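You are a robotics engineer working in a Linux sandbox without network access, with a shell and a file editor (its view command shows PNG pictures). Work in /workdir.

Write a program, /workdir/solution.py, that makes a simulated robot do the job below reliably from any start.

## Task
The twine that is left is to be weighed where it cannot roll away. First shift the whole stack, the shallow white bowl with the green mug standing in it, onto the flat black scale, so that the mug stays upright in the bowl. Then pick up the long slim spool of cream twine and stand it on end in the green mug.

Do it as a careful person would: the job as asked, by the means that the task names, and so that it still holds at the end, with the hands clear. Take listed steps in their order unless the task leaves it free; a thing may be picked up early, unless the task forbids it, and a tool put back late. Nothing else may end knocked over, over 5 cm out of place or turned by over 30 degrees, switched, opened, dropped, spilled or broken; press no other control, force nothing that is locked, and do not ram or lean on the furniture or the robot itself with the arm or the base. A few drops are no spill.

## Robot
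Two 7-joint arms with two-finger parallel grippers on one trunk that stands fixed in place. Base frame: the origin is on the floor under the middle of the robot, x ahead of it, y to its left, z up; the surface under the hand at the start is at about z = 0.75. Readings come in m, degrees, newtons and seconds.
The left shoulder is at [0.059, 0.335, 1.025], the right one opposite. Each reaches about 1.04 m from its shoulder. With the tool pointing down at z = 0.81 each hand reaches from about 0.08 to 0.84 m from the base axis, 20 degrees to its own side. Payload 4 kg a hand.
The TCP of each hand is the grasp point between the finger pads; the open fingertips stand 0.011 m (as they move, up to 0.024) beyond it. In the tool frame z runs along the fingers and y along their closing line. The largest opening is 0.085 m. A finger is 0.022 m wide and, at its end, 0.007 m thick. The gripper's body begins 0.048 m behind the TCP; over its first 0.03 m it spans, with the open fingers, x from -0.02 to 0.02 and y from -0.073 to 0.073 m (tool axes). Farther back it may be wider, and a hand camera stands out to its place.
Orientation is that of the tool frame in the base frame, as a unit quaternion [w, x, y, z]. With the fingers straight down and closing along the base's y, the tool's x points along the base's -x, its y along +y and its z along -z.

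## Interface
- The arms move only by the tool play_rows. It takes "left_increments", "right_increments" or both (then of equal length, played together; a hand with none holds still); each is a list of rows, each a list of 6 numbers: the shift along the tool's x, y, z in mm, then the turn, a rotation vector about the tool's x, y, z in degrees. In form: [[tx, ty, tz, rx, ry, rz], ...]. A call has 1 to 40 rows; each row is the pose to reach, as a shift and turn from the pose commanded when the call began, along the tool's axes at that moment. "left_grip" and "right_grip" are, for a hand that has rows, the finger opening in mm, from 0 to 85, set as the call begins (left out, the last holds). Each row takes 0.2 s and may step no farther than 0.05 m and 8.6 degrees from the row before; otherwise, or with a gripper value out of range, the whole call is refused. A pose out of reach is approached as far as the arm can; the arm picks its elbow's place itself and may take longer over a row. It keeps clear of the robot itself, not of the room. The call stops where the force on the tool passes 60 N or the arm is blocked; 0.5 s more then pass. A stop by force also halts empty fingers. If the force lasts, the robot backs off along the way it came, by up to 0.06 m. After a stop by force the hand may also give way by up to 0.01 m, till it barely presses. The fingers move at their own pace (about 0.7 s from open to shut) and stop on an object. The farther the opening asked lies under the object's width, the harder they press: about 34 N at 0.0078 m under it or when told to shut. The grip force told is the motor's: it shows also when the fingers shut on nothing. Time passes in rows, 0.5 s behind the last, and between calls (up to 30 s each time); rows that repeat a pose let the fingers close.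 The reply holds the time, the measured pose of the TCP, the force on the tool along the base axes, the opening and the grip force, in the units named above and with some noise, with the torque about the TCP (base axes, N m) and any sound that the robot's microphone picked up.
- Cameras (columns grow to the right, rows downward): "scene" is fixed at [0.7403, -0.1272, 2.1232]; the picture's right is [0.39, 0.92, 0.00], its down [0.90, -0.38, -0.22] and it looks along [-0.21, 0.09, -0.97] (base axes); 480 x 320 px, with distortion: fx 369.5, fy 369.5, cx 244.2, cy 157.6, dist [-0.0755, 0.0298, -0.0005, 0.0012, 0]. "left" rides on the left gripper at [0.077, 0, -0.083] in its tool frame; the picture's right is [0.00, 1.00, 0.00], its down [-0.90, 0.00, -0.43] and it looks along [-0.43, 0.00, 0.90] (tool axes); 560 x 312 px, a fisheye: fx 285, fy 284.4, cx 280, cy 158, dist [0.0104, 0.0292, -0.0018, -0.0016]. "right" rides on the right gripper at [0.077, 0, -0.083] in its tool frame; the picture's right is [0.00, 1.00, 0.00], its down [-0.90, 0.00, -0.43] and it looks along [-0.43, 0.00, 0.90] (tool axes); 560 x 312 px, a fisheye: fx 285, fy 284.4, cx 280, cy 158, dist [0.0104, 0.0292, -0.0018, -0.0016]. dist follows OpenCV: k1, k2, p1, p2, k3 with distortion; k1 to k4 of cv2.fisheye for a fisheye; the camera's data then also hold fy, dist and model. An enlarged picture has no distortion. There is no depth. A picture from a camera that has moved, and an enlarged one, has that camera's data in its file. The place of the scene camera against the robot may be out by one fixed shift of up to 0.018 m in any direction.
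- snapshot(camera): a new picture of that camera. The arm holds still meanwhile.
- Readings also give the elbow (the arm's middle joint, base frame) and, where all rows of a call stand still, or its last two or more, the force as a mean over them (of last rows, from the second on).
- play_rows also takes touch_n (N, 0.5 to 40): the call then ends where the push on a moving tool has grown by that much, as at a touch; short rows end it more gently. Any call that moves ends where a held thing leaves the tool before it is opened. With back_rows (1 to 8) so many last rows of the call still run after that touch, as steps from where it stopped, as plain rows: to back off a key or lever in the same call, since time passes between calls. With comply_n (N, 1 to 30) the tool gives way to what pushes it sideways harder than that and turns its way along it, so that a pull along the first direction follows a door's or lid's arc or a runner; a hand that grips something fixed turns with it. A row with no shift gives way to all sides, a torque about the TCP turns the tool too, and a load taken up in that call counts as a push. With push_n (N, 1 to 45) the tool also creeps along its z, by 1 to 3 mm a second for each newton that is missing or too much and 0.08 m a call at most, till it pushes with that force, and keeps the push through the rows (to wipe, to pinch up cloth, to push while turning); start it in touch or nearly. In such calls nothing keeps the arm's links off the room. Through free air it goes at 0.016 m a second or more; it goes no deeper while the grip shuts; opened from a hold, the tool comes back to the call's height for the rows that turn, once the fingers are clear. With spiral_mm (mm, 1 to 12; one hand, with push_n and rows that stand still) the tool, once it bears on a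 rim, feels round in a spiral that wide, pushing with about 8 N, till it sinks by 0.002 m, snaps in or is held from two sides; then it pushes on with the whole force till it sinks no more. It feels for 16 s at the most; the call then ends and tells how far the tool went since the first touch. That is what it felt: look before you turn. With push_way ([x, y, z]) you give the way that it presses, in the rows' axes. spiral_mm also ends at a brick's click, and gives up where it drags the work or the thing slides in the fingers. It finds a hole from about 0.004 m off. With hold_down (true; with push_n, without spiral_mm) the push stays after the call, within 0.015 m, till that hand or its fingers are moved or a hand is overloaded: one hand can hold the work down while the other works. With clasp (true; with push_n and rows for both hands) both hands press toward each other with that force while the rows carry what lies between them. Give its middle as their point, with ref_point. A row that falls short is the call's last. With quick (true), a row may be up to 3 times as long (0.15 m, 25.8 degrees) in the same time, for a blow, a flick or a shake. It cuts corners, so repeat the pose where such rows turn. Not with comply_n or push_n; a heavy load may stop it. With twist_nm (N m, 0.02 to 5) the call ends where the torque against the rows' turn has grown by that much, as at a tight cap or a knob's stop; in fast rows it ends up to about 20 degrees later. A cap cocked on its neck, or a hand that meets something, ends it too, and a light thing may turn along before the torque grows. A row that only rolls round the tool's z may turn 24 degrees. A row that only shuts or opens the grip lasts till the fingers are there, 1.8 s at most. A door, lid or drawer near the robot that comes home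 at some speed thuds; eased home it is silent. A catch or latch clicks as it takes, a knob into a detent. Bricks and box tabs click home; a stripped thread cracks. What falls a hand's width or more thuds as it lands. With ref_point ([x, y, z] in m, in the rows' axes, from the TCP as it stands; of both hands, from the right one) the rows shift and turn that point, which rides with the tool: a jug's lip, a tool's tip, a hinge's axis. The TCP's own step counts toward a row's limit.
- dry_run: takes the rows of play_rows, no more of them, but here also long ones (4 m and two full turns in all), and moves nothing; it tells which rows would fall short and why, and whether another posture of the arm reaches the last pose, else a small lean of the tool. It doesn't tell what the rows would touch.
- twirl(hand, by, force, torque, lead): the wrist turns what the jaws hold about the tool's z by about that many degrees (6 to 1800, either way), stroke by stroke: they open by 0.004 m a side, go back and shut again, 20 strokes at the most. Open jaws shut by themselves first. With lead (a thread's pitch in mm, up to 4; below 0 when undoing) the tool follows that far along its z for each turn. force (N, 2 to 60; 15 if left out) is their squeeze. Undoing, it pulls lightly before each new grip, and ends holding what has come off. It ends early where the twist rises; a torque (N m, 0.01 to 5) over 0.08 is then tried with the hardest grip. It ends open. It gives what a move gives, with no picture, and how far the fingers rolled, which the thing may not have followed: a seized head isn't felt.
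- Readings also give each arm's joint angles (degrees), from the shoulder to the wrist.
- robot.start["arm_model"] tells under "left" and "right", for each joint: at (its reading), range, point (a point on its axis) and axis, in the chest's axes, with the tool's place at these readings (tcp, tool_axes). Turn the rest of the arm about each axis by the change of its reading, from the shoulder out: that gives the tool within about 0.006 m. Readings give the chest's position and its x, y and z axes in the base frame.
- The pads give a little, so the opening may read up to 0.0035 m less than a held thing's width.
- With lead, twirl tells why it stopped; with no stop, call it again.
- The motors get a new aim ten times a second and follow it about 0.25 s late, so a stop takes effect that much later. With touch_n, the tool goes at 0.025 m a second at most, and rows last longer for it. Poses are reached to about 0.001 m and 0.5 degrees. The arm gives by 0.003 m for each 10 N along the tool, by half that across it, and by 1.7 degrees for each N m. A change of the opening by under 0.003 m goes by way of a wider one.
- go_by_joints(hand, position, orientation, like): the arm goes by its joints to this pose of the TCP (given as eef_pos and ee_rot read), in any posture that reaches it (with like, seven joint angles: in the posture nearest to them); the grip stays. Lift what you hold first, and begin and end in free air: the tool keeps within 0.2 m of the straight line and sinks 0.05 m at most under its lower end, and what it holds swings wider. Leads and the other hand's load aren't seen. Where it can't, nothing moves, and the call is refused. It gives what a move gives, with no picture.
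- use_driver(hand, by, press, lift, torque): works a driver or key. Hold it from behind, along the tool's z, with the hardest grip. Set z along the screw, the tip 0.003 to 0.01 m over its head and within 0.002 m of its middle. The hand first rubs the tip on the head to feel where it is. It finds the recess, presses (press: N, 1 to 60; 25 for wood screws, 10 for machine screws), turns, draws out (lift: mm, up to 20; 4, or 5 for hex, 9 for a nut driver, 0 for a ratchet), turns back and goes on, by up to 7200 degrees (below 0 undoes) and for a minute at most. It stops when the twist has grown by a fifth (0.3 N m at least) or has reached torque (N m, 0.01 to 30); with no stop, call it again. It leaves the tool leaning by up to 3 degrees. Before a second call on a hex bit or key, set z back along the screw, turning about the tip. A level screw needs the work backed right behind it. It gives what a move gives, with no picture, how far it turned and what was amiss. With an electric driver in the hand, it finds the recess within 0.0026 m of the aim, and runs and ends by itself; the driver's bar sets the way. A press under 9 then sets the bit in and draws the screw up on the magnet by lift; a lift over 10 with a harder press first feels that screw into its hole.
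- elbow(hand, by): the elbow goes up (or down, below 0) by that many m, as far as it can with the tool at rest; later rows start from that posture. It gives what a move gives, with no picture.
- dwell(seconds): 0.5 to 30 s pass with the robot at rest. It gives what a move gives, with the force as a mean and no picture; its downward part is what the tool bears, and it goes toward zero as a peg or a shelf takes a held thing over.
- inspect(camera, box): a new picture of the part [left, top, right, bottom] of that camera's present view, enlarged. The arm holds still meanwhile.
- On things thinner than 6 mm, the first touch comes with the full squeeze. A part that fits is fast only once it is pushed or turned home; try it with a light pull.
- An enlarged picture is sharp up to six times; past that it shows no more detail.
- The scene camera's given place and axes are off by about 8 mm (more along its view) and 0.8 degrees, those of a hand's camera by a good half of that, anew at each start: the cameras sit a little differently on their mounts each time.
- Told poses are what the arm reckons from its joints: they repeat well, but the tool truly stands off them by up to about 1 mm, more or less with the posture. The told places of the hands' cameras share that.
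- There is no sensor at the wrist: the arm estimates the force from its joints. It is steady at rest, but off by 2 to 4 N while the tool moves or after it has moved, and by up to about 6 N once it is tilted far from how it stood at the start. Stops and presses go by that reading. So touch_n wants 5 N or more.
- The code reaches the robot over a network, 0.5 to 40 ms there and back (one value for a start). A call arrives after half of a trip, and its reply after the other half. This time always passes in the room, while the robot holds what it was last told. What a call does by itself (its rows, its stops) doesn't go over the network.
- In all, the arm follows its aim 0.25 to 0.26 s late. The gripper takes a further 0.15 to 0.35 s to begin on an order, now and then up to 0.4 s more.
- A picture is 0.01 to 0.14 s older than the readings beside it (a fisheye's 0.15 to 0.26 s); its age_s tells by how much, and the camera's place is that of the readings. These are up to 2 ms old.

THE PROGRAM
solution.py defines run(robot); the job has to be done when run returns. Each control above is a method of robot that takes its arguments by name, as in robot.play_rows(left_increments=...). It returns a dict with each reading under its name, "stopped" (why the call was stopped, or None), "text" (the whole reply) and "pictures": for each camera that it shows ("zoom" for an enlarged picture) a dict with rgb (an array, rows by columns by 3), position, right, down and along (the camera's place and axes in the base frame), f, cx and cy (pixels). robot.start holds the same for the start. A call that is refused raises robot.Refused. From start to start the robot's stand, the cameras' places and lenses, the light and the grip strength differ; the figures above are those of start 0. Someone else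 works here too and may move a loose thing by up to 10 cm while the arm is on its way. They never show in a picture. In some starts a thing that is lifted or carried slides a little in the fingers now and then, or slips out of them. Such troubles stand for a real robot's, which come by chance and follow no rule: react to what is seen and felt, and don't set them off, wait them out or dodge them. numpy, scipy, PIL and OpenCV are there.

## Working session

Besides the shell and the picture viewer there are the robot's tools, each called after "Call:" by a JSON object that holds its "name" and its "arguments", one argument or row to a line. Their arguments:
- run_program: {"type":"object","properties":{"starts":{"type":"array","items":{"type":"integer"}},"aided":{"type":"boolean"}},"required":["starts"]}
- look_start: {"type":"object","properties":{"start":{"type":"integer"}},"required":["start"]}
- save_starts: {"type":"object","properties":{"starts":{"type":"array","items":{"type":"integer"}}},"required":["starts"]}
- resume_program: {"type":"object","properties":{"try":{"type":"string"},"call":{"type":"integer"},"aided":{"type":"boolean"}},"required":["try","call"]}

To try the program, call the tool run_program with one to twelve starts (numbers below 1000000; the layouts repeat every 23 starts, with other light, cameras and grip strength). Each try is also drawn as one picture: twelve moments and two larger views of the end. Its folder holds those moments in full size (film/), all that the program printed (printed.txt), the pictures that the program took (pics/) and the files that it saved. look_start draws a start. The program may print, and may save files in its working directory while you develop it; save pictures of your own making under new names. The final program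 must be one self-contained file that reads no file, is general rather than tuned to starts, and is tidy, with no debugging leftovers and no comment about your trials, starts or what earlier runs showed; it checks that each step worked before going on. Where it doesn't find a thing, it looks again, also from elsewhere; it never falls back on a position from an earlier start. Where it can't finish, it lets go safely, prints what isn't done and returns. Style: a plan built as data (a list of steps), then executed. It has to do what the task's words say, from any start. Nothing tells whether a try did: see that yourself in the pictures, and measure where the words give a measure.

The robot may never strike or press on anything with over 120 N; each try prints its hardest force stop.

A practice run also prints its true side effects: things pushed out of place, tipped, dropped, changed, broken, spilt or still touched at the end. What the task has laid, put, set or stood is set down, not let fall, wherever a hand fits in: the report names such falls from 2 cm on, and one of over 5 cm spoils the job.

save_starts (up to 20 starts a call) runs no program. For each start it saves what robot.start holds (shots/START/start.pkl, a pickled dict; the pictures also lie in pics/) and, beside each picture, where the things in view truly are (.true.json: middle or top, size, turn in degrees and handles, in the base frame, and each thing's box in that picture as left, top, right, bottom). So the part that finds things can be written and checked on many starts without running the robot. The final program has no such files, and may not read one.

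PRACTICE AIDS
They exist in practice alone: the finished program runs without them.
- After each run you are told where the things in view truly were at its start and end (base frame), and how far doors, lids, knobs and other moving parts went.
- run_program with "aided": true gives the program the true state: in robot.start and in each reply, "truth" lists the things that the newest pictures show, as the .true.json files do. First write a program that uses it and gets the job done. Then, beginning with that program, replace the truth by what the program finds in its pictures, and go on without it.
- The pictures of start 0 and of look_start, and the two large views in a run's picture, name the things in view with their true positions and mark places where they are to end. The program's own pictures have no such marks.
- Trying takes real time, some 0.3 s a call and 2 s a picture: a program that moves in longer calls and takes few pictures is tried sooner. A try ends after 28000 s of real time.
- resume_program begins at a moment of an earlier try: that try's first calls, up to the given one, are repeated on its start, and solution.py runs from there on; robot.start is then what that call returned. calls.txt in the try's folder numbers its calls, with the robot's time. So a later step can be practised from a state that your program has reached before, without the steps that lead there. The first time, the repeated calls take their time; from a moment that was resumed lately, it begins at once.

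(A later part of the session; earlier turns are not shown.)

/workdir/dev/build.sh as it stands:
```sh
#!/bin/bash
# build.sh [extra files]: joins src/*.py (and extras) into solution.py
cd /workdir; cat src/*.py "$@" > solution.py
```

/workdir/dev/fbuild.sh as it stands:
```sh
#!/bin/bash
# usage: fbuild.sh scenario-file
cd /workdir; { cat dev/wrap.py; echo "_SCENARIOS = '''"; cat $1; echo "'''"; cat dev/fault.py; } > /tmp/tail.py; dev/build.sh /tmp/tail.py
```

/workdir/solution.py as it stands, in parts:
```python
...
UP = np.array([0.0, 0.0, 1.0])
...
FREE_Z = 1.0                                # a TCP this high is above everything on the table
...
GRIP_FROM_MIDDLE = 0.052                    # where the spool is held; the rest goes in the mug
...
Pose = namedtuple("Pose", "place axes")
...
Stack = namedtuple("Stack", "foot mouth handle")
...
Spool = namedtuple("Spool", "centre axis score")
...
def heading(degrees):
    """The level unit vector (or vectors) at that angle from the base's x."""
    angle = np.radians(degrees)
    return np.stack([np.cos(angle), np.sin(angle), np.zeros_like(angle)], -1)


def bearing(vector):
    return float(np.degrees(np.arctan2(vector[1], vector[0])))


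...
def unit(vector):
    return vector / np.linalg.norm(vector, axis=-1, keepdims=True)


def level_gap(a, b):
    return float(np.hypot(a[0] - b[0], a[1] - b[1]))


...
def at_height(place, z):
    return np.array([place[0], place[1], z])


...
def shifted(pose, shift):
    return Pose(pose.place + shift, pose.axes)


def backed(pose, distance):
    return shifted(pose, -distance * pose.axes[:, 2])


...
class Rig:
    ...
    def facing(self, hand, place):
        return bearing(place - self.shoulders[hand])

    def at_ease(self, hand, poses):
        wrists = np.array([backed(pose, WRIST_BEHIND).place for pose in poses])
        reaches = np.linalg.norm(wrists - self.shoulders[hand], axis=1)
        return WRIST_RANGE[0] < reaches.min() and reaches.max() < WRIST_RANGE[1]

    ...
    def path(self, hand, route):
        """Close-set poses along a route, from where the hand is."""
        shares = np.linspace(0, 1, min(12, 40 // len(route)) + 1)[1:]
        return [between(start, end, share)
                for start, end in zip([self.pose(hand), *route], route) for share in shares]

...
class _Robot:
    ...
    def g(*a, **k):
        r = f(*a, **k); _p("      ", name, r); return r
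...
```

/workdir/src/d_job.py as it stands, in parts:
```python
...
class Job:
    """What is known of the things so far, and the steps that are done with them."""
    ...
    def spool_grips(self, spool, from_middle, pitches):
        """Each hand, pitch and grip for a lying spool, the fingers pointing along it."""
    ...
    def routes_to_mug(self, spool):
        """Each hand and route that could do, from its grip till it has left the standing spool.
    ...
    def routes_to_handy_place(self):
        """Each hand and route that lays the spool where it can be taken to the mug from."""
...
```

```bash
cd /workdir && cat src/d_job.py
```

```text
# ---------------------------------------------------------------- the job

class Job:
    """What is known of the things so far, and the steps that are done with them."""

    def __init__(self, robot):
        self.rig = Rig(robot)
        self.stack = self.scale = self.spool = None
        self.load = None           # what the hands carry: "stack", "spool" or None
        self.patches = None        # how the mug looked to each hand when the bowl was taken
        self.hand = None           # the hand that handles the spool
        self.route = []            # that hand's poses, from its grip on the spool on
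        self.passed = []           # those of them that it has been through
        self.blocked = []          # grips on the spool where the fingers met something
        self.held = None           # the spool in that hand's tool frame
        self.spool_stands = False  # whether the spool was last seen in the mug

    # -- finding the stack and the scale

    @property
    def pan(self):
        return self.scale.centre + heading(self.scale.bearing) * PAN_FROM_MIDDLE

    def resting_place(self, place):
        """That place at the height of what lies under it: the scale or the table."""
        if self.scale:
            along, across, _ = (place - self.scale.centre) @ turn(UP * self.scale.bearing)
            if abs(along) < SCALE_LENGTH / 2 and abs(across) < SCALE_WIDTH / 2:
                return at_height(place, self.scale.centre[2])
        return at_height(place, TABLE_Z)

    def nearest_hand(self, place):
        """The left hand does the looking, except far over on the right."""
        return "left" if place[1] > self.rig.shoulders["right"][1] * 0.7 else "right"

    def view_from_above(self, place, distance):
        hand = self.nearest_hand(place)
        self.rig.hover_over(hand, place, distance)
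        return self.rig.look(hand)

    def measure_stack(self, near):
        """Look straight down on the stack; give the view, or None if the stack is not there."""
        foot = self.resting_place(near)
        view = self.view_from_above(foot, 0.35)
        rims = find_rims(view, foot, 0.13)
        if rims is None:
            return None
        bowl, mug = (ring.centre for ring in rims)
        self.stack = Stack(at_height(bowl, foot[2]), mug, find_handle(view, mug))
        return view if level_gap(bowl, foot) < 0.03 else self.measure_stack(bowl)

    def locate_stack(self):
        if self.stack and self.measure_stack(self.stack.foot):
            return
        for spot in NEAR_SPOTS + FAR_SPOTS:
            rims = find_rims(self.view_from_above(spot, 0.5), spot, 0.3)
            if rims and self.measure_stack(rims[0].centre):
                return
        raise Trouble("the bowl with the green mug is nowhere to be seen")

    def watch_stack(self, hand):
        """See from the side that the stack still stands where it did."""
        mug = find_mug_wall(self.rig.look(hand), self.stack.mouth, 0.12)
        if mug.score < 0.45 or level_gap(mug.centre, self.stack.mouth) > 0.011:
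            raise Trouble("the stack is no longer where it was")

    def sight_stack(self, hand):
        """Views of the stack from side after side, each with the two rims that it shows."""
        for distance, roll, slant in TRUING_VIEWS:
            self.rig.hover_over(hand, self.stack.foot, distance, roll, slant)
            view = self.rig.look(hand)
            rims = find_rims(view, self.stack.foot, 0.03)
            if rims:
                yield view, rims

    def true_cameras(self):
        """See the stack from three sides with each hand, to learn how its camera sits."""
        for hand in reversed(HANDS):
            self.rig.mounts[hand] = np.zeros(6)
            sightings = list(itertools.islice(self.sight_stack(hand), 3))
            if len(sightings) < 3:
                raise Trouble("the stack is no longer where it was")
            mount, disagreement = fit_mount(sightings)
            if disagreement > 0.003:
                raise Trouble("the views of the stack do not agree")
            self.rig.mounts[hand] = mount

    def locate_scale(self):
        for spot in ([self.scale.centre] if self.scale else []) + NEAR_SPOTS + FAR_SPOTS:
            rough = find_scale([self.view_from_above(spot, 0.5)], spot, 0.35)
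            if rough.score < 0.3:
                continue
            view = self.view_from_above(rough.centre, 0.38)
            scale = find_scale([view], rough.centre, 0.12, self.scale.bearing if self.scale else 0)
            if scale.score > 0.4:
                self.scale = scale if self.scale else facing_pan(view, scale)
                return
        raise Trouble("the scale is nowhere to be seen")

    # -- shifting the stack

    def stack_is_on_pan(self):
        return level_gap(self.stack.foot, self.pan) < 0.018

    def carry_route(self, grip):
        """One hand's poses, from high above the rim to after it has let go on the scale."""
        lifted = shifted(grip, UP * (TABLE_Z + CARRY_HEIGHT - self.stack.foot[2]))
        placed = shifted(grip, self.pan - self.stack.foot)
        return [backed(grip, 0.25), grip, lifted, shifted(placed, UP * SCALE_HEIGHT), placed,
                backed(placed, 0.1)]

    def rim_grips(self):
        """Pairs of grips on the rim that are clear of the handle, the most opposite first."""
        for skew in (0, -9, 9, -18, 18, -27, 27, -36, 36):
            for right in sorted(np.arange(-150.0, -29.0, 2.0), key=lambda way: abs(way + 90)):
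                ways = {"left": right + 180 + skew, "right": right}
                grips = {hand: rim_pose(self.stack.foot, way) for hand, way in ways.items()}
                if all(abs(wrap(ways[hand] - self.stack.handle)) > 31
                       and self.rig.at_ease(hand, self.carry_route(grips[hand])) for hand in HANDS):
                    yield grips
                    break

    def reach_for_rim(self):
        """Bring both hands over a pair of grips from which they can carry the bowl all the way."""
        for grips in self.rim_grips():
            routes = {hand: self.carry_route(grips[hand]) for hand in HANDS}
            for hand in HANDS:
                self.rig.fly(hand, routes[hand][:1], RIM_OPENING)
            if self.rig.can_follow(routes):
                return grips
        raise Trouble("the hands cannot carry the bowl from where it stands to the scale")

    def take_stack(self):
        rig = self.rig
        self.locate_stack()
        if self.stack_is_on_pan():
            return
        grips = self.reach_for_rim()
        for distance, watcher in zip((0.11, 0.04), HANDS):
            if not rig.move({hand: backed(grips[hand], distance) for hand in HANDS}, STEADY):
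                raise Trouble("the hands were stopped above the bowl")
            self.watch_stack(watcher)
        if not rig.move(grips, GENTLE, touch=8):
            raise Trouble("the fingers met something on their way to the rim")
        rig.set_grip(HANDS, 0)
        self.load = "stack"
        if len(self.hands_on_rim()) < 2:
            raise Trouble("the fingers have not caught the rim")
        self.patches = {hand: mug_patch(rig.look(hand)) for hand in HANDS}

    def hands_on_rim(self):
        return [hand for hand in HANDS if self.rig.holds(hand, 0.002, 0.014)]

    def move_stack(self, foot):
        """Carry the stack, level, until its foot is there."""
        rig = self.rig
        for _ in range(4):
            starts = {hand: rig.pose(hand) for hand in HANDS}
            goals = {hand: shifted(starts[hand], foot - self.stack.foot) for hand in HANDS}
            rig.move(goals, STEADY)
            shift = np.mean([rig.pose(hand).place - starts[hand].place for hand in HANDS], 0)
            self.stack = self.stack._replace(foot=self.stack.foot + shift)
            if not self.hands_on_rim():
                raise Trouble("the bowl has slipped out of the fingers")
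            if np.linalg.norm(foot - self.stack.foot) < 0.004:
                return
        raise Trouble("the hands were stopped with the bowl")

    def lift_stack(self):
        if self.load != "stack":
            return
        self.move_stack(at_height(self.stack.foot, TABLE_Z + CARRY_HEIGHT))
        for hand in HANDS:
            if overlap(mug_patch(self.rig.look(hand)), self.patches[hand]) < 0.75:
                raise Trouble("the stack has shifted in the fingers")

    def carry_stack(self):
        """Carry the stack over the pan, and see that the scale still lies under it."""
        if self.load != "stack":
            return
        for _ in range(3):
            self.move_stack(at_height(self.pan, TABLE_Z + CARRY_HEIGHT))
            views = [self.rig.look(hand) for hand in HANDS]
            scale = find_scale(views, self.scale.centre, 0.12, self.scale.bearing, 30,
                               hidden=lambda view: stack_mask(view, self.stack.foot))
            if scale.score < 0.08 or level_gap(scale.centre, self.scale.centre) < 0.015:
                return
            self.scale = scale

    def set_stack_down(self):
        if self.load != "stack":
            return
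        rest = self.resting_place(self.stack.foot)
        if self.hands_on_rim():
            self.rig.lower(HANDS, self.stack.foot[2] - rest[2], touch=10)
        self.rig.set_grip(HANDS, RIM_OPENING)
        self.load, self.stack = None, self.stack._replace(foot=rest)
        self.rig.rise(HANDS)

    def check_stack(self):
        view = self.measure_stack(self.stack.foot)
        if view is None:
            raise Trouble("the mug and bowl are not to be seen on the scale")
        scale = find_scale([view], self.scale.centre, 0.12, self.scale.bearing, 45)
        if scale.score < 0.3:
            raise Trouble("the scale is not to be seen under the bowl")
        self.scale = scale
        if not self.stack_is_on_pan():
            raise Trouble("the bowl stands off the middle of the scale")

    # -- standing the spool

    def locate_spool(self):
        rig = self.rig
        if self.hand and self.spool_is_in_mug():
            return
        for spot in ([self.spool.centre] if self.spool else []) + FAR_SPOTS + NEAR_SPOTS:
            hand, spot = self.nearest_hand(spot), at_height(spot, TABLE_Z)
            rig.hover_over(hand, spot, 0.45)
            rough = find_lying_spool(rig.zoom(hand, spot, 0.22), spot, 0.2)
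            if rough.score < 0.35:
                continue
            rig.hover_over(hand, rough.centre, 0.3)
            spool = find_lying_spool(rig.zoom(hand, rough.centre, 0.13), rough.centre, 0.05)
            if spool.score > 0.55:
                self.spool = spool
                return
        raise Trouble("the spool is nowhere to be seen")

    def spool_grips(self, spool, from_middle, pitches):
        """Each hand, pitch and grip for a lying spool, the fingers pointing along it."""
        for hand, pitch in itertools.product(HANDS, pitches):
            facing, along = self.rig.facing(hand, spool.centre), bearing(spool.axis)
            for direction in sorted((along, along + 180), key=lambda d: abs(wrap(d - facing))):
                place = spool.centre - heading(direction) * from_middle + UP * 0.006
                grip = Pose(place, pitched(direction, pitch))
                if self.is_free(grip):
                    yield hand, pitch, grip

    def is_free(self, grip):
        """Whether the hand stays clear of the stack there, and has not been blocked there."""
        points = outline([grip, backed(grip, 0.06), backed(grip, 0.12)]) - self.stack.foot
        near_stack = (np.hypot(*points.T[:2]) < BOWL_RADIUS + 0.02) & (points.T[2] < MUG_TOP + 0.04)
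        return not (near_stack.any() or any(level_gap(grip.place, tried.place) < 0.015
                                            and np.allclose(grip.axes, tried.axes, atol=0.1)
                                            for tried in self.blocked))

    def routes_to_mug(self, spool):
        """Each hand and route that could do, from its grip till it has left the standing spool.

        The spool comes at the mug from the side, so that its loose twine stays outside.
        """
        over = self.stack.mouth + UP * (GRIP_FROM_MIDDLE + SPOOL_LENGTH / 2 + 0.04)
        for hand, pitch, grip in self.spool_grips(spool, GRIP_FROM_MIDDLE, (52, 60)):
            aside = unit(at_height(grip.place - over, 0))
            for drawn_in, gap in ((0.05, 0.13), (0.13, 0.08)):
                high = Pose(at_height(grip.place - drawn_in * aside, over[2] - 0.02), grip.axes)
                for way in STANDING_BEARINGS[hand]:
                    upright = Pose(over, pitched(way, pitch - 90))
                    standing = shifted(upright, -UP * (0.04 + MUG_TOP - MUG_FLOOR))
                    yield hand, [grip, shifted(grip, UP * 0.06), high, shifted(upright, gap * aside),
                                 upright, standing, backed(standing, 0.1)]

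    def routes_to_handy_place(self):
        """Each hand and route that lays the spool where it can be taken to the mug from."""
        away = unit(at_height(self.spool.centre - self.stack.foot, 0))
        for distance, swing in itertools.product((0.3, 0.36, 0.42), (0, 20)):
            place = at_height(self.stack.foot + away * distance, self.spool.centre[2])
            facing = self.rig.facing("left", place) + swing
            if not any(self.rig.at_ease(hand, route)
                       for hand, route in self.routes_to_mug(Spool(place, heading(facing), 0))):
                continue
            for hand, pitch, grip in self.spool_grips(self.spool, 0.0, (0, 25, 45)):
                for direction in (facing, facing + 180):
                    laid = Pose(place + UP * 0.006, pitched(direction, pitch))
                    yield hand, [grip, shifted(grip, UP * 0.05), shifted(laid, UP * 0.05), laid]

    def reach_for_spool(self, routes):
        """Bring a hand over the first route that it can follow; tell whether there is one."""
        rig = self.rig
        for hand, route in routes:
            ready = backed(route[0], 0.12)
            above = Pose(at_height(ready.place, FREE_Z), ready.axes)
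            if rig.at_ease(hand, [above, ready, *route]):
                rig.park(other(hand))
                rig.fly(hand, [above], SPOOL_OPENING)
                if rig.can_follow({hand: [ready, *route]}):
                    self.hand, self.route = hand, route
                    return True
        return False

    def grasp_spool(self):
        rig, hand, grip, spool = self.rig, self.hand, self.route[0], self.spool
        if not rig.move({hand: backed(grip, 0.12)}):
            raise Trouble("the hand was stopped above the spool")
        seen = find_lying_spool(rig.zoom(hand, spool.centre, 0.12), spool.centre, 0.06)
        along, across, _ = np.abs((seen.centre - spool.centre) @ turn(UP * bearing(spool.axis)))
        if (seen.score < 0.5 or along > 0.03 or across > 0.011
                or abs(seen.axis @ spool.axis) < np.cos(np.radians(8))):
            raise Trouble("the spool is no longer where it was")
        if not (rig.move({hand: backed(grip, 0.05)}, STEADY)
                and rig.move({hand: grip}, GENTLE, touch=7)):
            # A spool that lies on something flat is held a little higher.
            if np.linalg.norm(rig.pose(hand).place - grip.place) > 0.014:
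                self.blocked.append(grip)
                raise Trouble("the fingers met something on their way to the spool")
            rig.move({hand: shifted(rig.pose(hand), UP * 0.003)}, GENTLE)
        rig.set_grip([hand], 0)
        if not self.holds_spool():
            self.blocked.append(grip)
            rig.set_grip([hand], SPOOL_OPENING)
            raise Trouble("the fingers have not caught the spool")
        self.load, self.passed = "spool", [grip]

    def take_spool(self):
        if self.spool_stands:
            return
        if not self.reach_for_spool(self.routes_to_mug(self.spool)):
            self.lay_spool_handy()
            raise Trouble("the spool lay awkwardly and has been laid anew")
        self.grasp_spool()
        self.note_hold(self.spool)

    def lay_spool_handy(self):
        if not self.reach_for_spool(self.routes_to_handy_place()):
            raise Trouble("neither hand can take the spool where it lies")
        self.grasp_spool()
        self.follow_route(2)
        self.lay_spool_down(self.route[-1])
        self.spool = self.spool._replace(centre=self.route[-1].place)

    def lay_spool_down(self, laid):
        self.rig.lower([self.hand], self.rig.pose(self.hand).place[2] - laid.place[2], touch=5)
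        self.rig.set_grip([self.hand], SPOOL_OPENING)
        self.load = None

    def holds_spool(self):
        return self.rig.holds(self.hand, 1.5 * SPOOL_RADIUS, 2.7 * SPOOL_RADIUS)

    def note_hold(self, spool):
        """Keep how the spool lies in the hand, its axis toward its free end.

        The pads centre it along their closing line.
        """
        place, axes = self.rig.pose(self.hand)
        centre, axis = (spool.centre - place) @ axes * [1, 0, 1], spool.axis @ axes * [1, 0, 1]
        self.held = Spool(centre, unit(axis) * np.sign(axis @ centre), spool.score)

    def move_spool(self, goal, speed=STEADY):
        """A tug on the loose twine can end a move early; go on if the spool is still held."""
        for _ in range(4):
            arrived = self.rig.move({self.hand: goal}, speed)
            if not self.holds_spool():
                self.load = None
                raise Trouble("the spool has slipped out of the fingers")
            if arrived:
                return
        raise Trouble("the hand was stopped with the spool")

    def follow_route(self, legs):
        for goal in self.route[1:legs + 1]:
            self.move_spool(goal, 0.12)
            self.passed.append(goal)

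    def carry_spool(self):
        if self.load != "spool":
            return
        self.follow_route(3)
        self.rig.watch(other(self.hand), self.stack.mouth + UP * 0.03)

    def watch_spool(self):
        """See from the side how the spool really lies in the fingers."""
        place, axes = self.rig.pose(self.hand)
        guess = Spool(place + axes @ self.held.centre, axes @ self.held.axis, 0)
        sideways = np.cross(axes[:, 1], guess.axis)
        view = self.rig.zoom(other(self.hand), guess.centre, 0.12)
        spool = refit_spool([view], guess, np.array([0.025 * sideways, 0.025 * guess.axis]),
                            np.array([0.4 * sideways]), (-0.22, 0.5))
        if spool.score < 0.35:
            raise Trouble("the spool is not to be seen in the fingers")
        self.note_hold(spool)
        return spool

    def hanging_pose(self, clearance):
        """The hand's pose that has the spool upright, its end that far over the mug's mouth."""
        upright = self.route[-1].axes
        axes = swing_onto(upright @ self.held.axis, -UP) @ upright
        end = self.held.centre + self.held.axis * SPOOL_LENGTH / 2
        return Pose(self.stack.mouth + UP * clearance - axes @ end, axes)

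    def aim_spool(self):
        if self.load != "spool":
            return
        self.watch_stack(other(self.hand))
        self.move_spool(self.hanging_pose(0.04))
        for _ in range(4):
            spool = self.watch_spool()
            miss = level_gap(spool.centre + spool.axis * SPOOL_LENGTH / 2, self.stack.mouth)
            self.move_spool(self.hanging_pose(0.02))
            if miss < 0.005 and angle_between(spool.axis, -UP) < 3.5:
                return
        raise Trouble("the spool will not stay aimed at the mug")

    def stand_spool(self):
        if self.load != "spool":
            return
        early = self.rig.lower([self.hand], 0.02 + MUG_TOP - MUG_FLOOR, touch=5)
        if early > 0.03 and self.holds_spool():
            self.move_spool(self.hanging_pose(0.04))
            raise Trouble("the spool has caught on the mug")
        self.rig.set_grip([self.hand], SPOOL_OPENING + 8)
        self.load = None
        self.rig.move({self.hand: backed(self.rig.pose(self.hand), 0.1)}, STEADY)

    def spool_is_in_mug(self):
        """Look from two sides for the part of the spool that stands out of the mug."""
        views = []
        for hand in HANDS:
            self.rig.watch(hand, self.stack.mouth + UP * 0.03)
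            views.append(self.rig.zoom(hand, self.stack.mouth + UP * 0.02, 0.09))
        middle = self.stack.mouth + UP * (MUG_FLOOR - MUG_TOP + SPOOL_LENGTH / 2)
        spool = refit_spool(views, Spool(middle, UP, 0), 0.04 * np.eye(3)[:2], np.zeros((0, 3)),
                            (0.1, 0.5))
        self.spool_stands = spool.score > 0.4
        return self.spool_stands

    def check_spool(self):
        if not self.spool_is_in_mug():
            raise Trouble("the spool is not to be seen in the mug")
        self.watch_stack(other(self.hand))

    # -- leaving

    def let_go(self):
        """Set down whatever is still held, and take the hands clear."""
        self.set_stack_down()
        if self.load == "spool":
            self.rig.park(other(self.hand))
            for pose in reversed(self.passed[1:]):
                self.rig.move({self.hand: pose}, 0.12)
            self.lay_spool_down(self.passed[0])
        self.rig.rise(HANDS)
        for hand in HANDS:
            self.rig.park(hand)


# ---------------------------------------------------------------- the plan

Step = namedtuple("Step", "name action again_from")

PLAN = [
    Step("find the stack", Job.locate_stack, "find the stack"),
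    Step("true the cameras", Job.true_cameras, "find the stack"),
    Step("find the scale", Job.locate_scale, "find the scale"),
    Step("take the bowl by its rim", Job.take_stack, "take the bowl by its rim"),
    Step("lift the stack", Job.lift_stack, "take the bowl by its rim"),
    Step("carry it over the scale", Job.carry_stack, "find the scale"),
    Step("set it down", Job.set_stack_down, "find the scale"),
    Step("check the stack on the scale", Job.check_stack, "find the scale"),
    Step("find the spool", Job.locate_spool, "find the spool"),
    Step("take the spool", Job.take_spool, "find the spool"),
    Step("carry it to the mug", Job.carry_spool, "check the stack on the scale"),
    Step("aim it at the mug", Job.aim_spool, "check the stack on the scale"),
    Step("stand it in the mug", Job.stand_spool, "check the stack on the scale"),
    Step("check the spool in the mug", Job.check_spool, "check the stack on the scale"),
    Step("take the hands clear", Job.let_go, "take the hands clear"),
]
TRIES_PER_STEP = 5


def run(robot):
    job = Job(robot)
    names = [step.name for step in PLAN]
    failures = dict.fromkeys(names, 0)
    index = 0
    while index < len(PLAN):
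        step = PLAN[index]
        try:
            step.action(job)
            index += 1
        except (Trouble, robot.Refused) as trouble:
            print(f"{step.name}: {trouble}")
            failures[step.name] += 1
            try:
                job.let_go()
            except (Trouble, robot.Refused) as further:
                print(f"taking the hands clear: {further}")
            if failures[step.name] == TRIES_PER_STEP:
                print("Not done: " + "; ".join(names[index:]) + ".")
                return
            index = names.index(step.again_from)
    print("Done: the stack is on the scale and the spool stands in the mug.")
```

```bash
cd /workdir && grep COVER runs/015_start10/dev.txt | head -30; ls runs | tail -20; ls runs/015_start4; cat runs/015_start4/printed.txt | tail -20; cat dev/s3.py; cat dev/fault.py; cat dev/wrap.py
```

```text
?? COVER stack [-0.0997 -0.0074  0.    ] -32 ['rim', 'OK']
?? COVER scale [ 0.0948 -0.0317  0.    ] -32 ['rim', 'spool', 'left', True, True, np.float64(0.151), 'OK']
?? COVER spool [ 0.0469 -0.0883  0.    ] -24 ['spool', 'left', False, True, np.float64(0.16), 'OK']
013_start3
013_start4
013_start5
013_start6
013_start7
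013_start8
013_start9
014_start0
014_start1
014_start10
014_start12
014_start3
014_start4
014_start5
014_start6
015_start10
015_start4
015_start5
015_start7
015_start8
calls.txt
dev.txt
film
film.png
log.pkl
pics
printed.txt
solution.py
carry it to the mug: the spool has slipped out of the fingers
take the spool: neither hand can take the spool where it lies
take the spool: neither hand can take the spool where it lies
take the spool: neither hand can take the spool where it lies
take the spool: neither hand can take the spool where it lies
take the spool: neither hand can take the spool where it lies
Not done: take the spool; carry it to the mug; aim it at the mug; stand it in the mug; check the spool in the mug; take the hands clear.
SCEN = {
4: lambda: _once("carry it to the mug", before=_drop_spool(2.6)),
5: lambda: _once("carry it to the mug", before=_drop_spool(2.2)),
7: lambda: _once("carry it to the mug", before=_drop_spool(2.9)),
8: lambda: _once("stand it in the mug", before=_lean_spool(17, 200)),
10: lambda: _once("find the scale", after=_coverage(1, 3)),
}


# ---------------------------------------------------------------- dev fault injection
_KEYS = {0.4149:0,0.4542:1,0.4346:2,0.4084:3,0.4525:4,0.4426:5,0.4097:6,0.4505:7,0.4422:8,0.5115:9,0.4483:10,0.4465:11,0.4848:12,0.4491:13,0.4999:14,0.4428:15,0.5152:16,0.4368:17,0.4198:18,0.4978:19,0.4444:20,0.4957:21}
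def _once(name, before=None, after=None):
    """hook a plan step once"""
    i = [s.name for s in PLAN].index(name); act = PLAN[i].action; done = []
    def hooked(job):
        first = not done; done.append(1)
        if first and before: _p("?? FAULT before", name); before(job)
        act(job)
        if first and after: _p("?? FAULT after", name); after(job)
    PLAN[i] = PLAN[i]._replace(action=hooked)
def _displace_stack(d):
    def f(job):
        job.scale = Scale(job.stack.foot + [d[0] - PAN_FROM_MIDDLE, d[1], 0], 0.0, 1)
        job.take_stack(); job.lift_stack(); job.move_stack(at_height(job.pan, TABLE_Z + CARRY_HEIGHT)); job.set_stack_down()
        job.scale = None
    return f
def _displace_stack_stale(d):
    def f(job):
        old = job.stack; _displace_stack(d)(job); job.stack = old
    return f
def _drop_spool(at):
    def f(job):
        orig = job.move_spool; n = [0]
        def ms(goal, speed=STEADY):
            n[0] += 1
            if n[0] == int(np.ceil(at)):
                share = at - np.ceil(at) + 1
                job.rig.move({job.hand: between(job.rig.pose(job.hand), goal, share)}, speed)
                _p("?? DROP"); job.rig.set_grip([job.hand], 60); job.rig.set_grip([job.hand], 0); job.move_spool = orig
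            orig(goal, speed)
        job.move_spool = ms
    return f
def _lean_spool(deg, way):
    def f(job):
        rig = job.rig
        rig.lower([job.hand], 0.02 + MUG_TOP - MUG_FLOOR - 0.012, touch=5)
        p = rig.pose(job.hand); R = turn(deg * heading(way + 90)); piv = p.place - UP * 0.085
        rig.move({job.hand: Pose(piv + R @ (p.place - piv), R @ p.axes)}, GENTLE, touch=6)
        rig.set_grip([job.hand], 72); job.load = None
        rig.move({job.hand: backed(rig.pose(job.hand), 0.1)}, STEADY)
    return f
def _stale_scale(d):
    def f(job): job.scale = job.scale._replace(centre=job.scale.centre + [d[0], d[1], 0])
    return f
def _stale_spool(d):
    def f(job): job.spool = job.spool._replace(centre=job.spool.centre + [d[0], d[1], 0])
    return f
def _stale_rim(d):
    def f(job):
        orig = job.reach_for_rim
        def r():
            job.reach_for_rim = orig
            job.stack = job.stack._replace(foot=job.stack.foot + [d[0], d[1], 0]); return orig()
        job.reach_for_rim = r
    return f
def _stale_mug(d):
    def f(job):
        s = np.array([d[0], d[1], 0]); job.stack = job.stack._replace(foot=job.stack.foot + s, mouth=job.stack.mouth + s)
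        job.scale = job.scale._replace(centre=job.scale.centre + s)
    return f
def _drop_bowl(hands, share):
    def f(job):
        job.move_stack(job.stack.foot + share * at_height(job.pan - job.stack.foot, 0))
        _p("?? DROP"); job.rig.set_grip(hands, 26); job.rig.set_grip(hands, 0)
    return f
def _coverage(seed, n):
    def f(job):
        rng = np.random.default_rng(seed); rig = job.rig
        job.locate_spool(); stack, scale, spool = job.stack, job.scale, job.spool
        for k in range(n):
            d = heading(rng.uniform(0, 360)) * 0.1; which = k % 3
            job.stack = stack._replace(foot=stack.foot + d * (which == 0), handle=stack.handle + rng.uniform(-25, 25) * (which == 0))
            job.scale = scale._replace(centre=scale.centre + d * (which == 1))
            job.spool = spool._replace(centre=spool.centre + d * (which == 2), axis=heading(bearing(spool.axis) + rng.uniform(-90, 90) * (which == 2)))
            res = []
            try:
                if which < 2:
                    res.append("rim"); job.reach_for_rim(); job.let_go()
                job.stack = Stack(job.pan, job.pan + UP * MUG_TOP, -90)
                if which > 0:
                    res.append("spool")
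                    if not job.reach_for_spool(job.routes_to_mug(job.spool)):
                        res.append("relay"); res.append(job.reach_for_spool(job.routes_to_handy_place())); raise Trouble("relay")
                    res.append(job.hand); res.append(all(rig.move({job.hand: g}) for g in job.route[2:4]))
                    rig.watch(other(job.hand), job.stack.mouth + UP * 0.03); res.append(rig.move({job.hand: job.route[4]}))
                    res.append(round(cdist(outline([rig.pose("left")]), outline([rig.pose("right")])).min(), 3))
                    for h in HANDS: rig.watch(h, job.stack.mouth + UP * 0.03)
                res.append("OK")
            except Trouble as t: res.append("FAIL " + str(t))
            _p("?? COVER", ["stack", "scale", "spool"][which], d, round(bearing(job.spool.axis)), res); job.let_go()
        raise SystemExit
    return f
exec(_SCENARIOS)
_run2 = run
def run(robot):
    n = _KEYS.get(robot.start["left_eef_pos"][0])
    if n in SCEN: _p("?? SCENARIO", n); SCEN[n]()
    try: _run2(robot)
    except SystemExit: pass


# ---------------------------------------------------------------- dev logging
import pickle as _pickle, sys as _sys, traceback as _tb, time as _time
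_LOG = []; _OUT = open("dev.txt", "w"); _TRUTH = {}; _STEP = [""]
np.set_printoptions(precision=4, suppress=True, linewidth=200)
def _p(*a): print(*a, file=_OUT, flush=True)
class _Robot:
    def __init__(s, r): s._r = r; s.start = r.start; s.Refused = r.Refused; s.last = r.start
    def __getattr__(s, name):
        f = getattr(s._r, name)
        def call(**k):
            try: r = f(**k)
            except s._r.Refused as e:
                _p("   REFUSED", name, e); raise
            if name == "dry_run":
                if "fall short" in r["text"] or "every row" not in r["text"]: _p("   dry", r["text"][:230].replace("\n", " "))
                return r
            if "left_eef_pos" in r:
                s.last = r
                hs = [h for h in HANDS if h + "_increments" in k or k.get("hand") == h]
                _p("  ", name[:4], r["time_s"], *[f"{h[0]} {r[h+'_eef_pos']} w{r[h+'_width']} F{r[h+'_force']} q{[round(v) for v in r[h+'_joint angles']]}" for h in hs], "STOP " + str(r["stopped"]) if r["stopped"] else "",
                   *[">> " + l for l in r["text"].split("\n") if l.split(":")[0] not in r and "allow a turn" not in l and l.strip()])
            for c, pic in r.get("pictures", {}).items():
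                _LOG.append(dict(tag=_STEP[0], cam=c, hand=k.get("camera"), pic=pic, truth=r.get("truth"), mount=_JOB[0].rig.mounts.get(k.get("camera")),
                                 state={a: b for a, b in s.last.items() if a not in ("pictures", "text", "truth", "arm_model")}))
                _p("   PIC", len(_LOG) - 1, k, *[f"{t['name']} {t['centre']} y{t.get('yaw')} t{t.get('tilt')}" for t in r.get("truth") or [] if t["name"] in ("bead dish", "mug", "twine spool", "cord scale") and "centre" in t])
            return r
        return call
def _spy(name):
    f = globals()[name]
    def g(*a, **k):
        r = f(*a, **k); _p("      ", name, r); return r
    globals()[name] = g
for _n in ("find_mug_wall", "find_bowl_rim", "find_mug_rim", "fit_mount", "find_scale", "facing_pan", "find_lying_spool", "refit_spool", "overlap", "find_handle"): _spy(_n)
_JOB = [None]
def _wrap(step):
    def act(job):
        _JOB[0] = job; _STEP[0] = step.name; _p("==", step.name)
        try: step.action(job)
        except Trouble as t:
            _p("!! TROUBLE", t); raise
    return step._replace(action=act)
PLAN = [_wrap(s) for s in PLAN]
_run = run
def run(robot):
    try: _run(_Robot(robot))
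    except Exception: _p(_tb.format_exc()); raise
    finally: _pickle.dump(_LOG, open("log.pkl", "wb"))
```

```bash
cd /workdir && grep -n "DROP" runs/015_start4/dev.txt; awk '/DROP/{f=1} f' runs/015_start4/dev.txt | grep -v "PIC" | cut -c1-220 | head -70
```

```text
130:?? DROP
?? DROP
   play 180.0 l [0.6206, 0.0397, 1.0273] w0.0608 F[0.8, 0.7, 1.0] q[20, 54, -30, 29, 22, 102, -48] 
   play 182.7 l [0.6206, 0.0397, 1.0273] w0.0 F[0.5, 0.8, 1.0] q[20, 54, -30, 29, 22, 102, -48] 
   play 185.7 l [0.5374, 0.0779, 1.0359] w0.0 F[0.4, 0.4, 1.4] q[-3, 53, -42, 47, -4, 101, -74] 
!! TROUBLE the spool has slipped out of the fingers
   play 190.0 l [0.4618, 0.4695, 1.124] w0.0853 F[1.3, 2.1, 1.4] q[-52, 22, -52, 73, 18, 93, 3] 
== check the stack on the scale
   play 193.8 l [0.3785, 0.1558, 1.0157] w0.0853 F[1.8, 2.9, 2.2] q[-52, -2, -76, 116, -5, 47, 8] 
       find_bowl_rim Ring(centre=array([0.4204, 0.1319, 0.801 ]), radius=np.float64(0.08331361607142858), score=0.8486528396606445)
       find_mug_rim Ring(centre=array([0.4199, 0.1324, 0.868 ]), radius=np.float64(0.03724776785714286), score=0.5922357439994812)
       find_handle -91.30707268077157
       find_scale Scale(centre=array([0.4005, 0.1298, 0.768 ]), bearing=np.float64(-0.9375), score=0.7798289656639099)
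== find the spool
   play 198.9 l [0.5388, 0.2724, 1.0848] w0.0853 F[-0.2, 0.3, 0.5] q[-22, 49, -43, 44, -2, 114, -64] 
   play 203.5 r [0.4503, -0.0479, 1.0848] w0.0853 F[-1.3, -0.8, 1.8] q[1, 20, -17, 88, -33, 72, -86] 
       refit_spool Spool(centre=array([0.4724, 0.1836, 0.8555]), axis=array([0., 0., 1.]), score=0.13164708018302917)
   play 208.2 r [0.4569, -0.4687, 1.1231] w0.0853 F[-0.6, 0.6, 1.7] q[-34, 16, -21, 75, 5, 90, 14] 
   play 213.4 l [0.7109, -0.0027, 1.0724] w0.0853 F[1.6, 2.0, 2.9] q[8, 43, -44, 57, 39, 58, -20] 
       find_lying_spool Spool(centre=array([0.619 , 0.0585, 0.769 ]), axis=array([0.9739, 0.2271, 0.    ]), score=0.30201393365859985)
   play 215.7 l [0.6468, 0.0592, 1.0734] w0.0853 F[2.2, 0.6, 3.3] q[-3, 32, -47, 78, 35, 50, -23] 
       find_lying_spool Spool(centre=array([0.5675, 0.046 , 0.769 ]), axis=array([0.9713, 0.2377, 0.    ]), score=0.7838171720504761)
   play 218.7 l [0.5255, 0.0695, 0.9669] w0.0853 F[2.2, 1.7, 2.4] q[-2, 31, -48, 94, 33, 50, -26] 
       find_lying_spool Spool(centre=array([0.562, 0.043, 0.769]), axis=array([0.9687, 0.2483, 0.    ]), score=0.9715209007263184)
== take the spool
!! TROUBLE neither hand can take the spool where it lies
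   play 220.2 l [0.5252, 0.0701, 0.9998] w0.0853 F[0.4, 2.5, 1.6] q[-4, 29, -50, 91, 31, 55, -24] 
   play 224.6 l [0.4618, 0.4684, 1.1258] w0.0853 F[0.8, 1.4, -0.7] q[-48, 20, -45, 73, 15, 92, 6] 
== find the spool
   play 228.1 l [0.538, 0.2725, 1.0869] w0.0853 F[-2.3, 1.1, 1.5] q[-21, 48, -36, 45, -7, 114, -62] 
   play 232.7 r [0.452, -0.0481, 1.0858] w0.0853 F[-1.7, -0.3, 2.6] q[-1, 20, -19, 88, -33, 71, -86] 
       refit_spool Spool(centre=array([0.3861, 0.1774, 0.8555]), axis=array([0., 0., 1.]), score=0.11472416669130325)
   play 237.4 r [0.4583, -0.4685, 1.1242] w0.0853 F[0.4, 1.2, 0.1] q[-33, 16, -20, 74, 5, 91, 14] 
   play 242.4 l [0.5197, 0.0675, 1.0977] w0.0853 F[0.1, 2.5, 1.0] q[-3, 24, -51, 78, 23, 70, -17] 
       find_lying_spool Spool(centre=array([0.564 , 0.0425, 0.769 ]), axis=array([0.9687, 0.2483, 0.    ]), score=0.7759239077568054)
   play 245.2 l [0.5218, 0.0675, 0.967] w0.0853 F[2.4, 0.8, 2.3] q[-1, 30, -46, 95, 31, 49, -25] 
       find_lying_spool Spool(centre=array([0.562 , 0.0425, 0.769 ]), axis=array([0.9687, 0.2483, 0.    ]), score=0.9983054995536804)
== take the spool
!! TROUBLE neither hand can take the spool where it lies
   play 246.7 l [0.5222, 0.0671, 0.9997] w0.0853 F[1.5, 1.1, 0.9] q[-2, 28, -47, 91, 28, 54, -22] 
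   play 251.1 l [0.4618, 0.4691, 1.1262] w0.0853 F[0.9, 0.0, 2.3] q[-47, 20, -42, 73, 13, 92, 7] 
== find the spool
   play 254.6 l [0.5381, 0.2726, 1.0855] w0.0853 F[-2.5, 0.3, 0.8] q[-20, 47, -33, 45, -9, 113, -60] 
   play 259.3 r [0.452, -0.0487, 1.0844] w0.0853 F[-1.5, 1.1, 1.8] q[0, 20, -18, 88, -33, 72, -86] 
       refit_spool Spool(centre=array([0.4649, 0.1724, 0.8555]), axis=array([0., 0., 1.]), score=0.14496612548828125)
   play 263.9 r [0.4568, -0.4681, 1.1261] w0.0853 F[1.0, -0.5, 0.7] q[-35, 16, -22, 74, 6, 90, 14] 
   play 268.9 l [0.5196, 0.0669, 1.0974] w0.0853 F[0.3, 1.3, 2.4] q[-1, 24, -47, 77, 22, 70, -16] 
       find_lying_spool Spool(centre=array([0.5635, 0.043 , 0.769 ]), axis=array([0.9687, 0.2483, 0.    ]), score=0.7967863082885742)
   play 271.6 l [0.5216, 0.0668, 0.9662] w0.0853 F[1.5, 2.0, 3.0] q[1, 29, -43, 95, 29, 48, -23] 
       find_lying_spool Spool(centre=array([0.562, 0.043, 0.769]), axis=array([0.9687, 0.2483, 0.    ]), score=1.0000442266464233)
== take the spool
!! TROUBLE neither hand can take the spool where it lies
   play 273.1 l [0.5219, 0.0674, 1.0004] w0.0853 F[1.2, 0.1, 0.9] q[0, 27, -44, 91, 26, 53, -21] 
   play 277.5 l [0.4615, 0.4689, 1.1242] w0.0853 F[0.2, 0.3, -0.1] q[-43, 18, -36, 73, 11, 91, 9] 
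== find the spool
   play 281.1 l [0.5375, 0.2733, 1.0858] w0.0853 F[-0.6, 0.5, 1.6] q[-18, 46, -27, 45, -12, 114, -58] 
   play 285.7 r [0.4504, -0.0483, 1.086] w0.0853 F[-0.8, -0.5, 1.1] q[-1, 20, -19, 88, -33, 72, -87] 
       refit_spool Spool(centre=array([0.4699, 0.1799, 0.8555]), axis=array([0., 0., 1.]), score=0.13314320147037506)
   play 290.5 r [0.458, -0.4683, 1.1231] w0.0853 F[-0.4, 0.6, -0.3] q[-34, 16, -20, 74, 5, 91, 14] 
   play 295.4 l [0.5205, 0.0663, 1.0969] w0.0853 F[1.7, 1.8, 2.5] q[2, 22, -42, 78, 19, 69, -14] 
       find_lying_spool Spool(centre=array([0.5635, 0.0435, 0.769 ]), axis=array([0.9687, 0.2483, 0.    ]), score=0.7792722582817078)
   play 298.2 l [0.5219, 0.0678, 0.9662] w0.0853 F[0.2, 1.0, 3.5] q[4, 28, -38, 95, 26, 47, -21] 
       find_lying_spool Spool(centre=array([0.562 , 0.0425, 0.769 ]), axis=array([0.9687, 0.2483, 0.    ]), score=0.9969978332519531)
== take the spool
!! TROUBLE neither hand can take the spool where it lies
   play 299.7 l [0.5214, 0.0688, 1.0003] w0.0853 F[1.3, 2.1, 1.4] q[1, 26, -41, 92, 24, 53, -19] 
   play 304.1 l [0.4632, 0.4692, 1.124] w0.0853 F[-0.6, 0.2, -0.3] q[-40, 18, -30, 73, 9, 91, 11] 
== find the spool
   play 307.6 l [0.5385, 0.2728, 1.0853] w0.0853 F[-1.1, 0.9, 1.9] q[-17, 46, -23, 45, -14, 114, -57] 
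   play 312.2 r [0.4535, -0.0479, 1.085] w0.0853 F[-1.5, -0.1, 2.7] q[0, 20, -18, 88, -33, 71, -86] 
       refit_spool Spool(centre=array([0.4711, 0.1811, 0.8555]), axis=array([0., 0., 1.]), score=0.1369178295135498)
```

View /workdir/runs/015_start4/film.png

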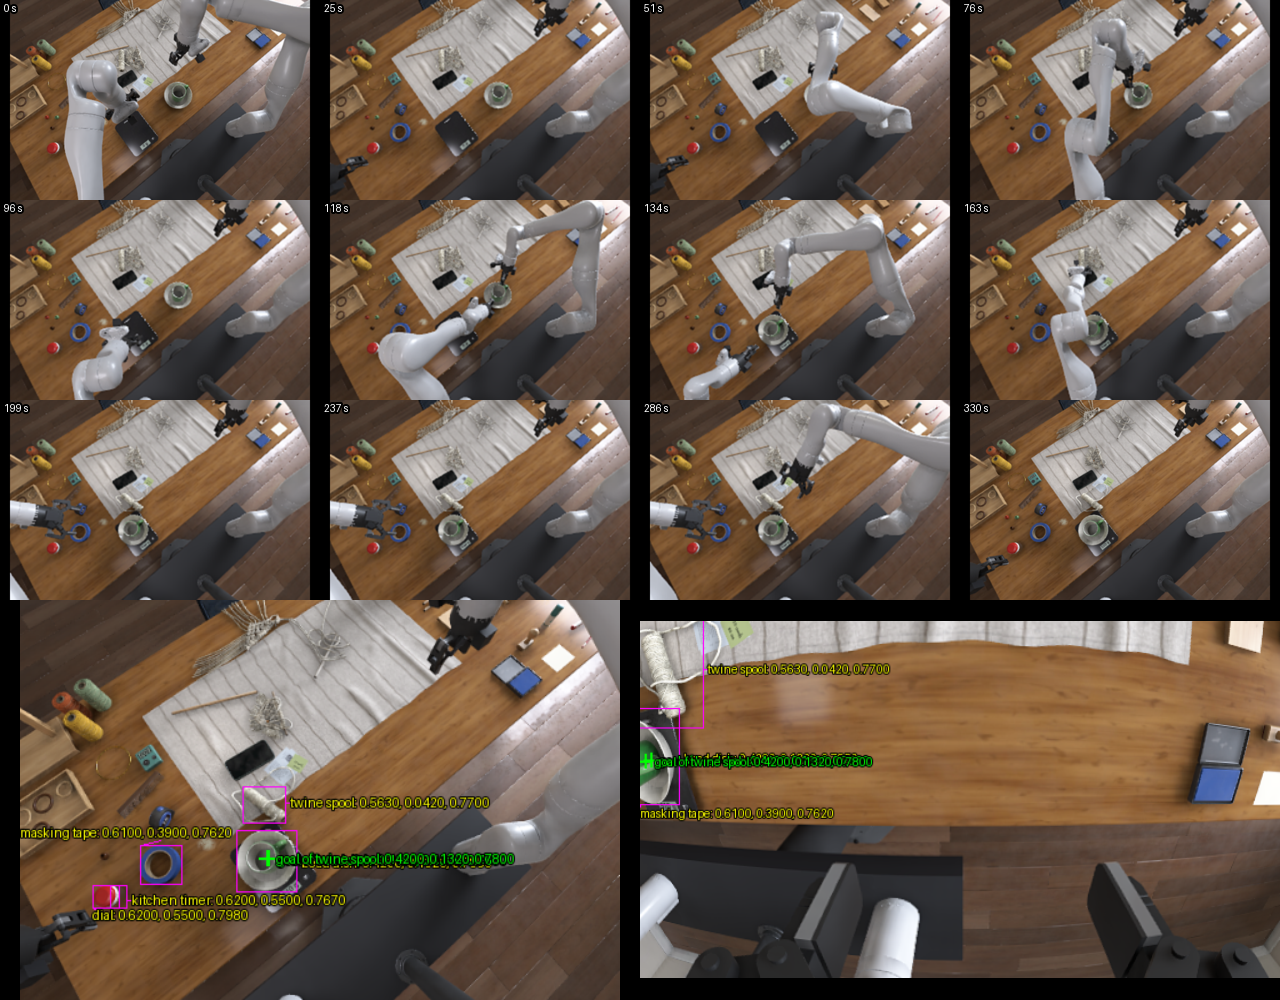

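```bash
cd /workdir && python3 - <<'E'
s=open('src/d_job.py').read()
old="""                    yield hand, [grip, shifted(grip, UP * 0.06), high, shifted(upright, gap * aside),
                                 upright, standing, backed(standing, 0.1)]
"""
new="""                    beside = shifted(upright, gap * aside)
                    yield hand, [grip, shifted(grip, UP * 0.06), high, beside, upright, standing,
                                 backed(standing, 0.1)]
"""
assert old in s
open('src/d_job.py','w').write(s.replace(old,new))
E
dev/build.sh; cat > dev/t9.py <<'E'
import sys,pickle; sys.path.insert(0,'/workdir')
import numpy as np, solution as S
from solution import *
class R: pass
r=R(); r.start=pickle.load(open('/workdir/shots/4/start.pkl','rb'))
job=Job(r); rig=job.rig
job.stack=Stack(np.array([.42,.132,.768]),np.array([.42,.132,.868]),-91)
def ok(routes):
    for hand,route in routes:
        ready=backed(route[0],.12); above=Pose(at_height(ready.place,FREE_Z),ready.axes)
        if rig.at_ease(hand,[above,ready,*route]): return True
    return False
job.spool=Spool(np.array([.562,.043,.769]),heading(14.4),1)
print([(h,p,round(bearing(g.axes[:,0]))) for h,p,g in job.spool_grips(job.spool,0.0,(0,25,45))])
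print([(h,p,round(bearing(g.axes[:,0]))) for h,p,g in job.spool_grips(job.spool,GRIP_FROM_MIDDLE,(52,60))])
print(ok(job.routes_to_mug(job.spool)), len(list(job.routes_to_handy_place())), ok(job.routes_to_handy_place()))
away=unit(at_height(job.spool.centre-job.stack.foot,0))
for d in (.3,.36,.42):
  for sw in (0,20):
    place=at_height(job.stack.foot+away*d,.769); f=rig.facing('left',place)+sw
    print(d,sw,place,f,any(rig.at_ease(h,ro) for h,ro in job.routes_to_mug(Spool(place,heading(f),0))))
E
python3 dev/t9.py
```

```text
[('left', 0, 14), ('left', 0, -166), ('left', 25, -166), ('left', 45, -166), ('right', 0, 14), ('right', 0, -166), ('right', 25, -166), ('right', 45, -166)]
[('left', 52, -166), ('left', 60, -166), ('right', 52, -166), ('right', 60, -166)]
False 64 False
0.3 0 [ 0.67419815 -0.02732138  0.769     ] -30.630259116298333 False
0.3 20 [ 0.67419815 -0.02732138  0.769     ] -10.630259116298333 False
0.36 0 [ 0.72503778 -0.05918565  0.769     ] -30.742830054215823 True
0.36 20 [ 0.72503778 -0.05918565  0.769     ] -10.742830054215823 True
0.42 0 [ 0.77587741 -0.09104993  0.769     ] -30.839158919057038 True
0.42 20 [ 0.77587741 -0.09104993  0.769     ] -10.839158919057038 True
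```

```bash
cd /workdir && cat > dev/t10.py <<'E'
import sys,pickle,time; sys.path.insert(0,'/workdir')
import numpy as np, solution as S
from solution import *
class R: pass
r=R(); r.start=pickle.load(open('/workdir/shots/4/start.pkl','rb'))
job=Job(r); rig=job.rig
def ok(routes):
    for hand,route in routes:
        ready=backed(route[0],.12); above=Pose(at_height(ready.place,FREE_Z),ready.axes)
        if rig.at_ease(hand,[above,ready,*route]): return route
    return None
for sy in (.13,.23):
  job.stack=Stack(np.array([.42,sy,.768]),np.array([.42,sy,.868]),-91)
  print('stack y',sy,' cells: directions 0,30,60,90,120,150; D direct, r relay, . none')
  t=time.time()
  for x in (.9,.82,.74,.66,.58,.5):
    row=[]
    for y in sy+np.array([.2,.1,0,-.1,-.2,-.3,-.4]):
      c=''
      for d in range(0,180,30):
        job.spool=Spool(np.array([x,y,.769]),heading(float(d)),1)
        ends=[job.spool.centre+k*job.spool.axis*.075 for k in (-1,0,1)]
        if min(level_gap(e,job.stack.foot) for e in ends)<.1: c+=' '; continue
        c+='D' if ok(job.routes_to_mug(job.spool)) else 'r' if ok(job.routes_to_handy_place()) else '.'
      row.append(c)
    print(x,' | '.join(row))
  print(time.time()-t)
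E
python3 dev/t10.py
```

```text
stack y 0.13  cells: directions 0,30,60,90,120,150; D direct, r relay, . none
0.9 DD...D | DD..DD | DDD.DD | DDD.DD | DDD.DD | DDD.DD | DDD..D
0.82 DDD.DD | DDD.DD | DDD.DD | DDD.DD | DDD.DD | DDD.DD | DDD.DD
0.74 DDD.DD | DDD.DD | rDDDDD | DDDDDD | DDDDDD | DDDDDD | DDD.DD
0.66 rrrDDD | rrrDDr | rrDDDr | rDDDrr | DDDDrr | DrDDDD | DDDDDD
0.58 DrrDDr | rrrDDr |  .rD.. | r.DDrr | DDDDrr | DrDDDD | DrDDDD
0.5 DrrDDr | .   D. |        | ..D    | DDrDDr | DrDDDD | DrDDDD
1.1289536952972412
stack y 0.23  cells: directions 0,30,60,90,120,150; D direct, r relay, . none
0.9 DDD..D | DD...D | DD..DD | DDD.DD | DDD.DD | DDD.DD | DDD.DD
0.82 DDD..D | DDD.DD | DDD.DD | DDD.DD | DDD.DD | DDD.DD | DDD.DD
0.74 DDD.DD | DDD.DD | rDD.DD | DDDDDD | DDDDDD | DDDDDD | DDDDDD
0.66 rrrDDD | rrrDDD | rrDDDr | rDDDrr | DDDDrr | DDDDDD | DrDDDD
0.58 rrrrDD | rrrDDr |  rrDr. | r.DDrr | DDDDrr | DDDDDD | DrDDDD
0.5 rrrDDD | .   D. |        | ..D    | DDDDDr | DDDDDD | DrDDDD
1.1085681915283203
```

```bash
cd /workdir && python3 - <<'E'
s=open('src/d_job.py').read()
old="""        away = unit(at_height(self.spool.centre - self.stack.foot, 0))
        for distance, swing in itertools.product((0.3, 0.36, 0.42), (0, 20)):
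            place = at_height(self.stack.foot + away * distance, self.spool.centre[2])
"""
new="""        away = bearing(self.spool.centre - self.stack.foot)
        for veer, distance, swing in itertools.product((0, -20, 20), (0.3, 0.36, 0.42), (0, 20)):
            place = self.stack.foot + heading(away + veer) * distance
            place = at_height(place, self.spool.centre[2])
"""
assert old in s
open('src/d_job.py','w').write(s.replace(old,new))
E
dev/build.sh; python3 dev/t10.py; python3 dev/t9.py | head -3
```

```text
stack y 0.13  cells: directions 0,30,60,90,120,150; D direct, r relay, . none
0.9 DD...D | DD..DD | DDD.DD | DDD.DD | DDD.DD | DDD.DD | DDD..D
0.82 DDD.DD | DDD.DD | DDD.DD | DDD.DD | DDD.DD | DDD.DD | DDD.DD
0.74 DDD.DD | DDD.DD | rDDDDD | DDDDDD | DDDDDD | DDDDDD | DDD.DD
0.66 rrrDDD | rrrDDr | rrDDDr | rDDDrr | DDDDrr | DrDDDD | DDDDDD
0.58 DrrDDr | rrrDDr |  rrD.r | rrDDrr | DDDDrr | DrDDDD | DrDDDD
0.5 DrrDDr | .   D. |        | ..D    | DDrDDr | DrDDDD | DrDDDD
1.8411495685577393
stack y 0.23  cells: directions 0,30,60,90,120,150; D direct, r relay, . none
0.9 DDD..D | DD...D | DD..DD | DDD.DD | DDD.DD | DDD.DD | DDD.DD
0.82 DDD..D | DDD.DD | DDD.DD | DDD.DD | DDD.DD | DDD.DD | DDD.DD
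0.74 DDD.DD | DDD.DD | rDD.DD | DDDDDD | DDDDDD | DDDDDD | DDDDDD
0.66 rrrDDD | rrrDDD | rrDDDr | rDDDrr | DDDDrr | DDDDDD | DrDDDD
0.58 rrrrDD | rrrDDr |  rrDrr | rrDDrr | DDDDrr | DDDDDD | DrDDDD
0.5 rrrDDD | .   D. |        | ..D    | DDDDDr | DDDDDD | DrDDDD
1.8069093227386475
[('left', 0, 14), ('left', 0, -166), ('left', 25, -166), ('left', 45, -166), ('right', 0, 14), ('right', 0, -166), ('right', 25, -166), ('right', 45, -166)]
[('left', 52, -166), ('left', 60, -166), ('right', 52, -166), ('right', 60, -166)]
False 192 True
```

```bash
cd /workdir && dev/fbuild.sh dev/s3.py && tail -3 solution.py && grep -c veer solution.py
```

```text
    if n in SCEN: _p("?? SCENARIO", n); SCEN[n]()
    try: _run2(robot)
    except SystemExit: pass
2
```

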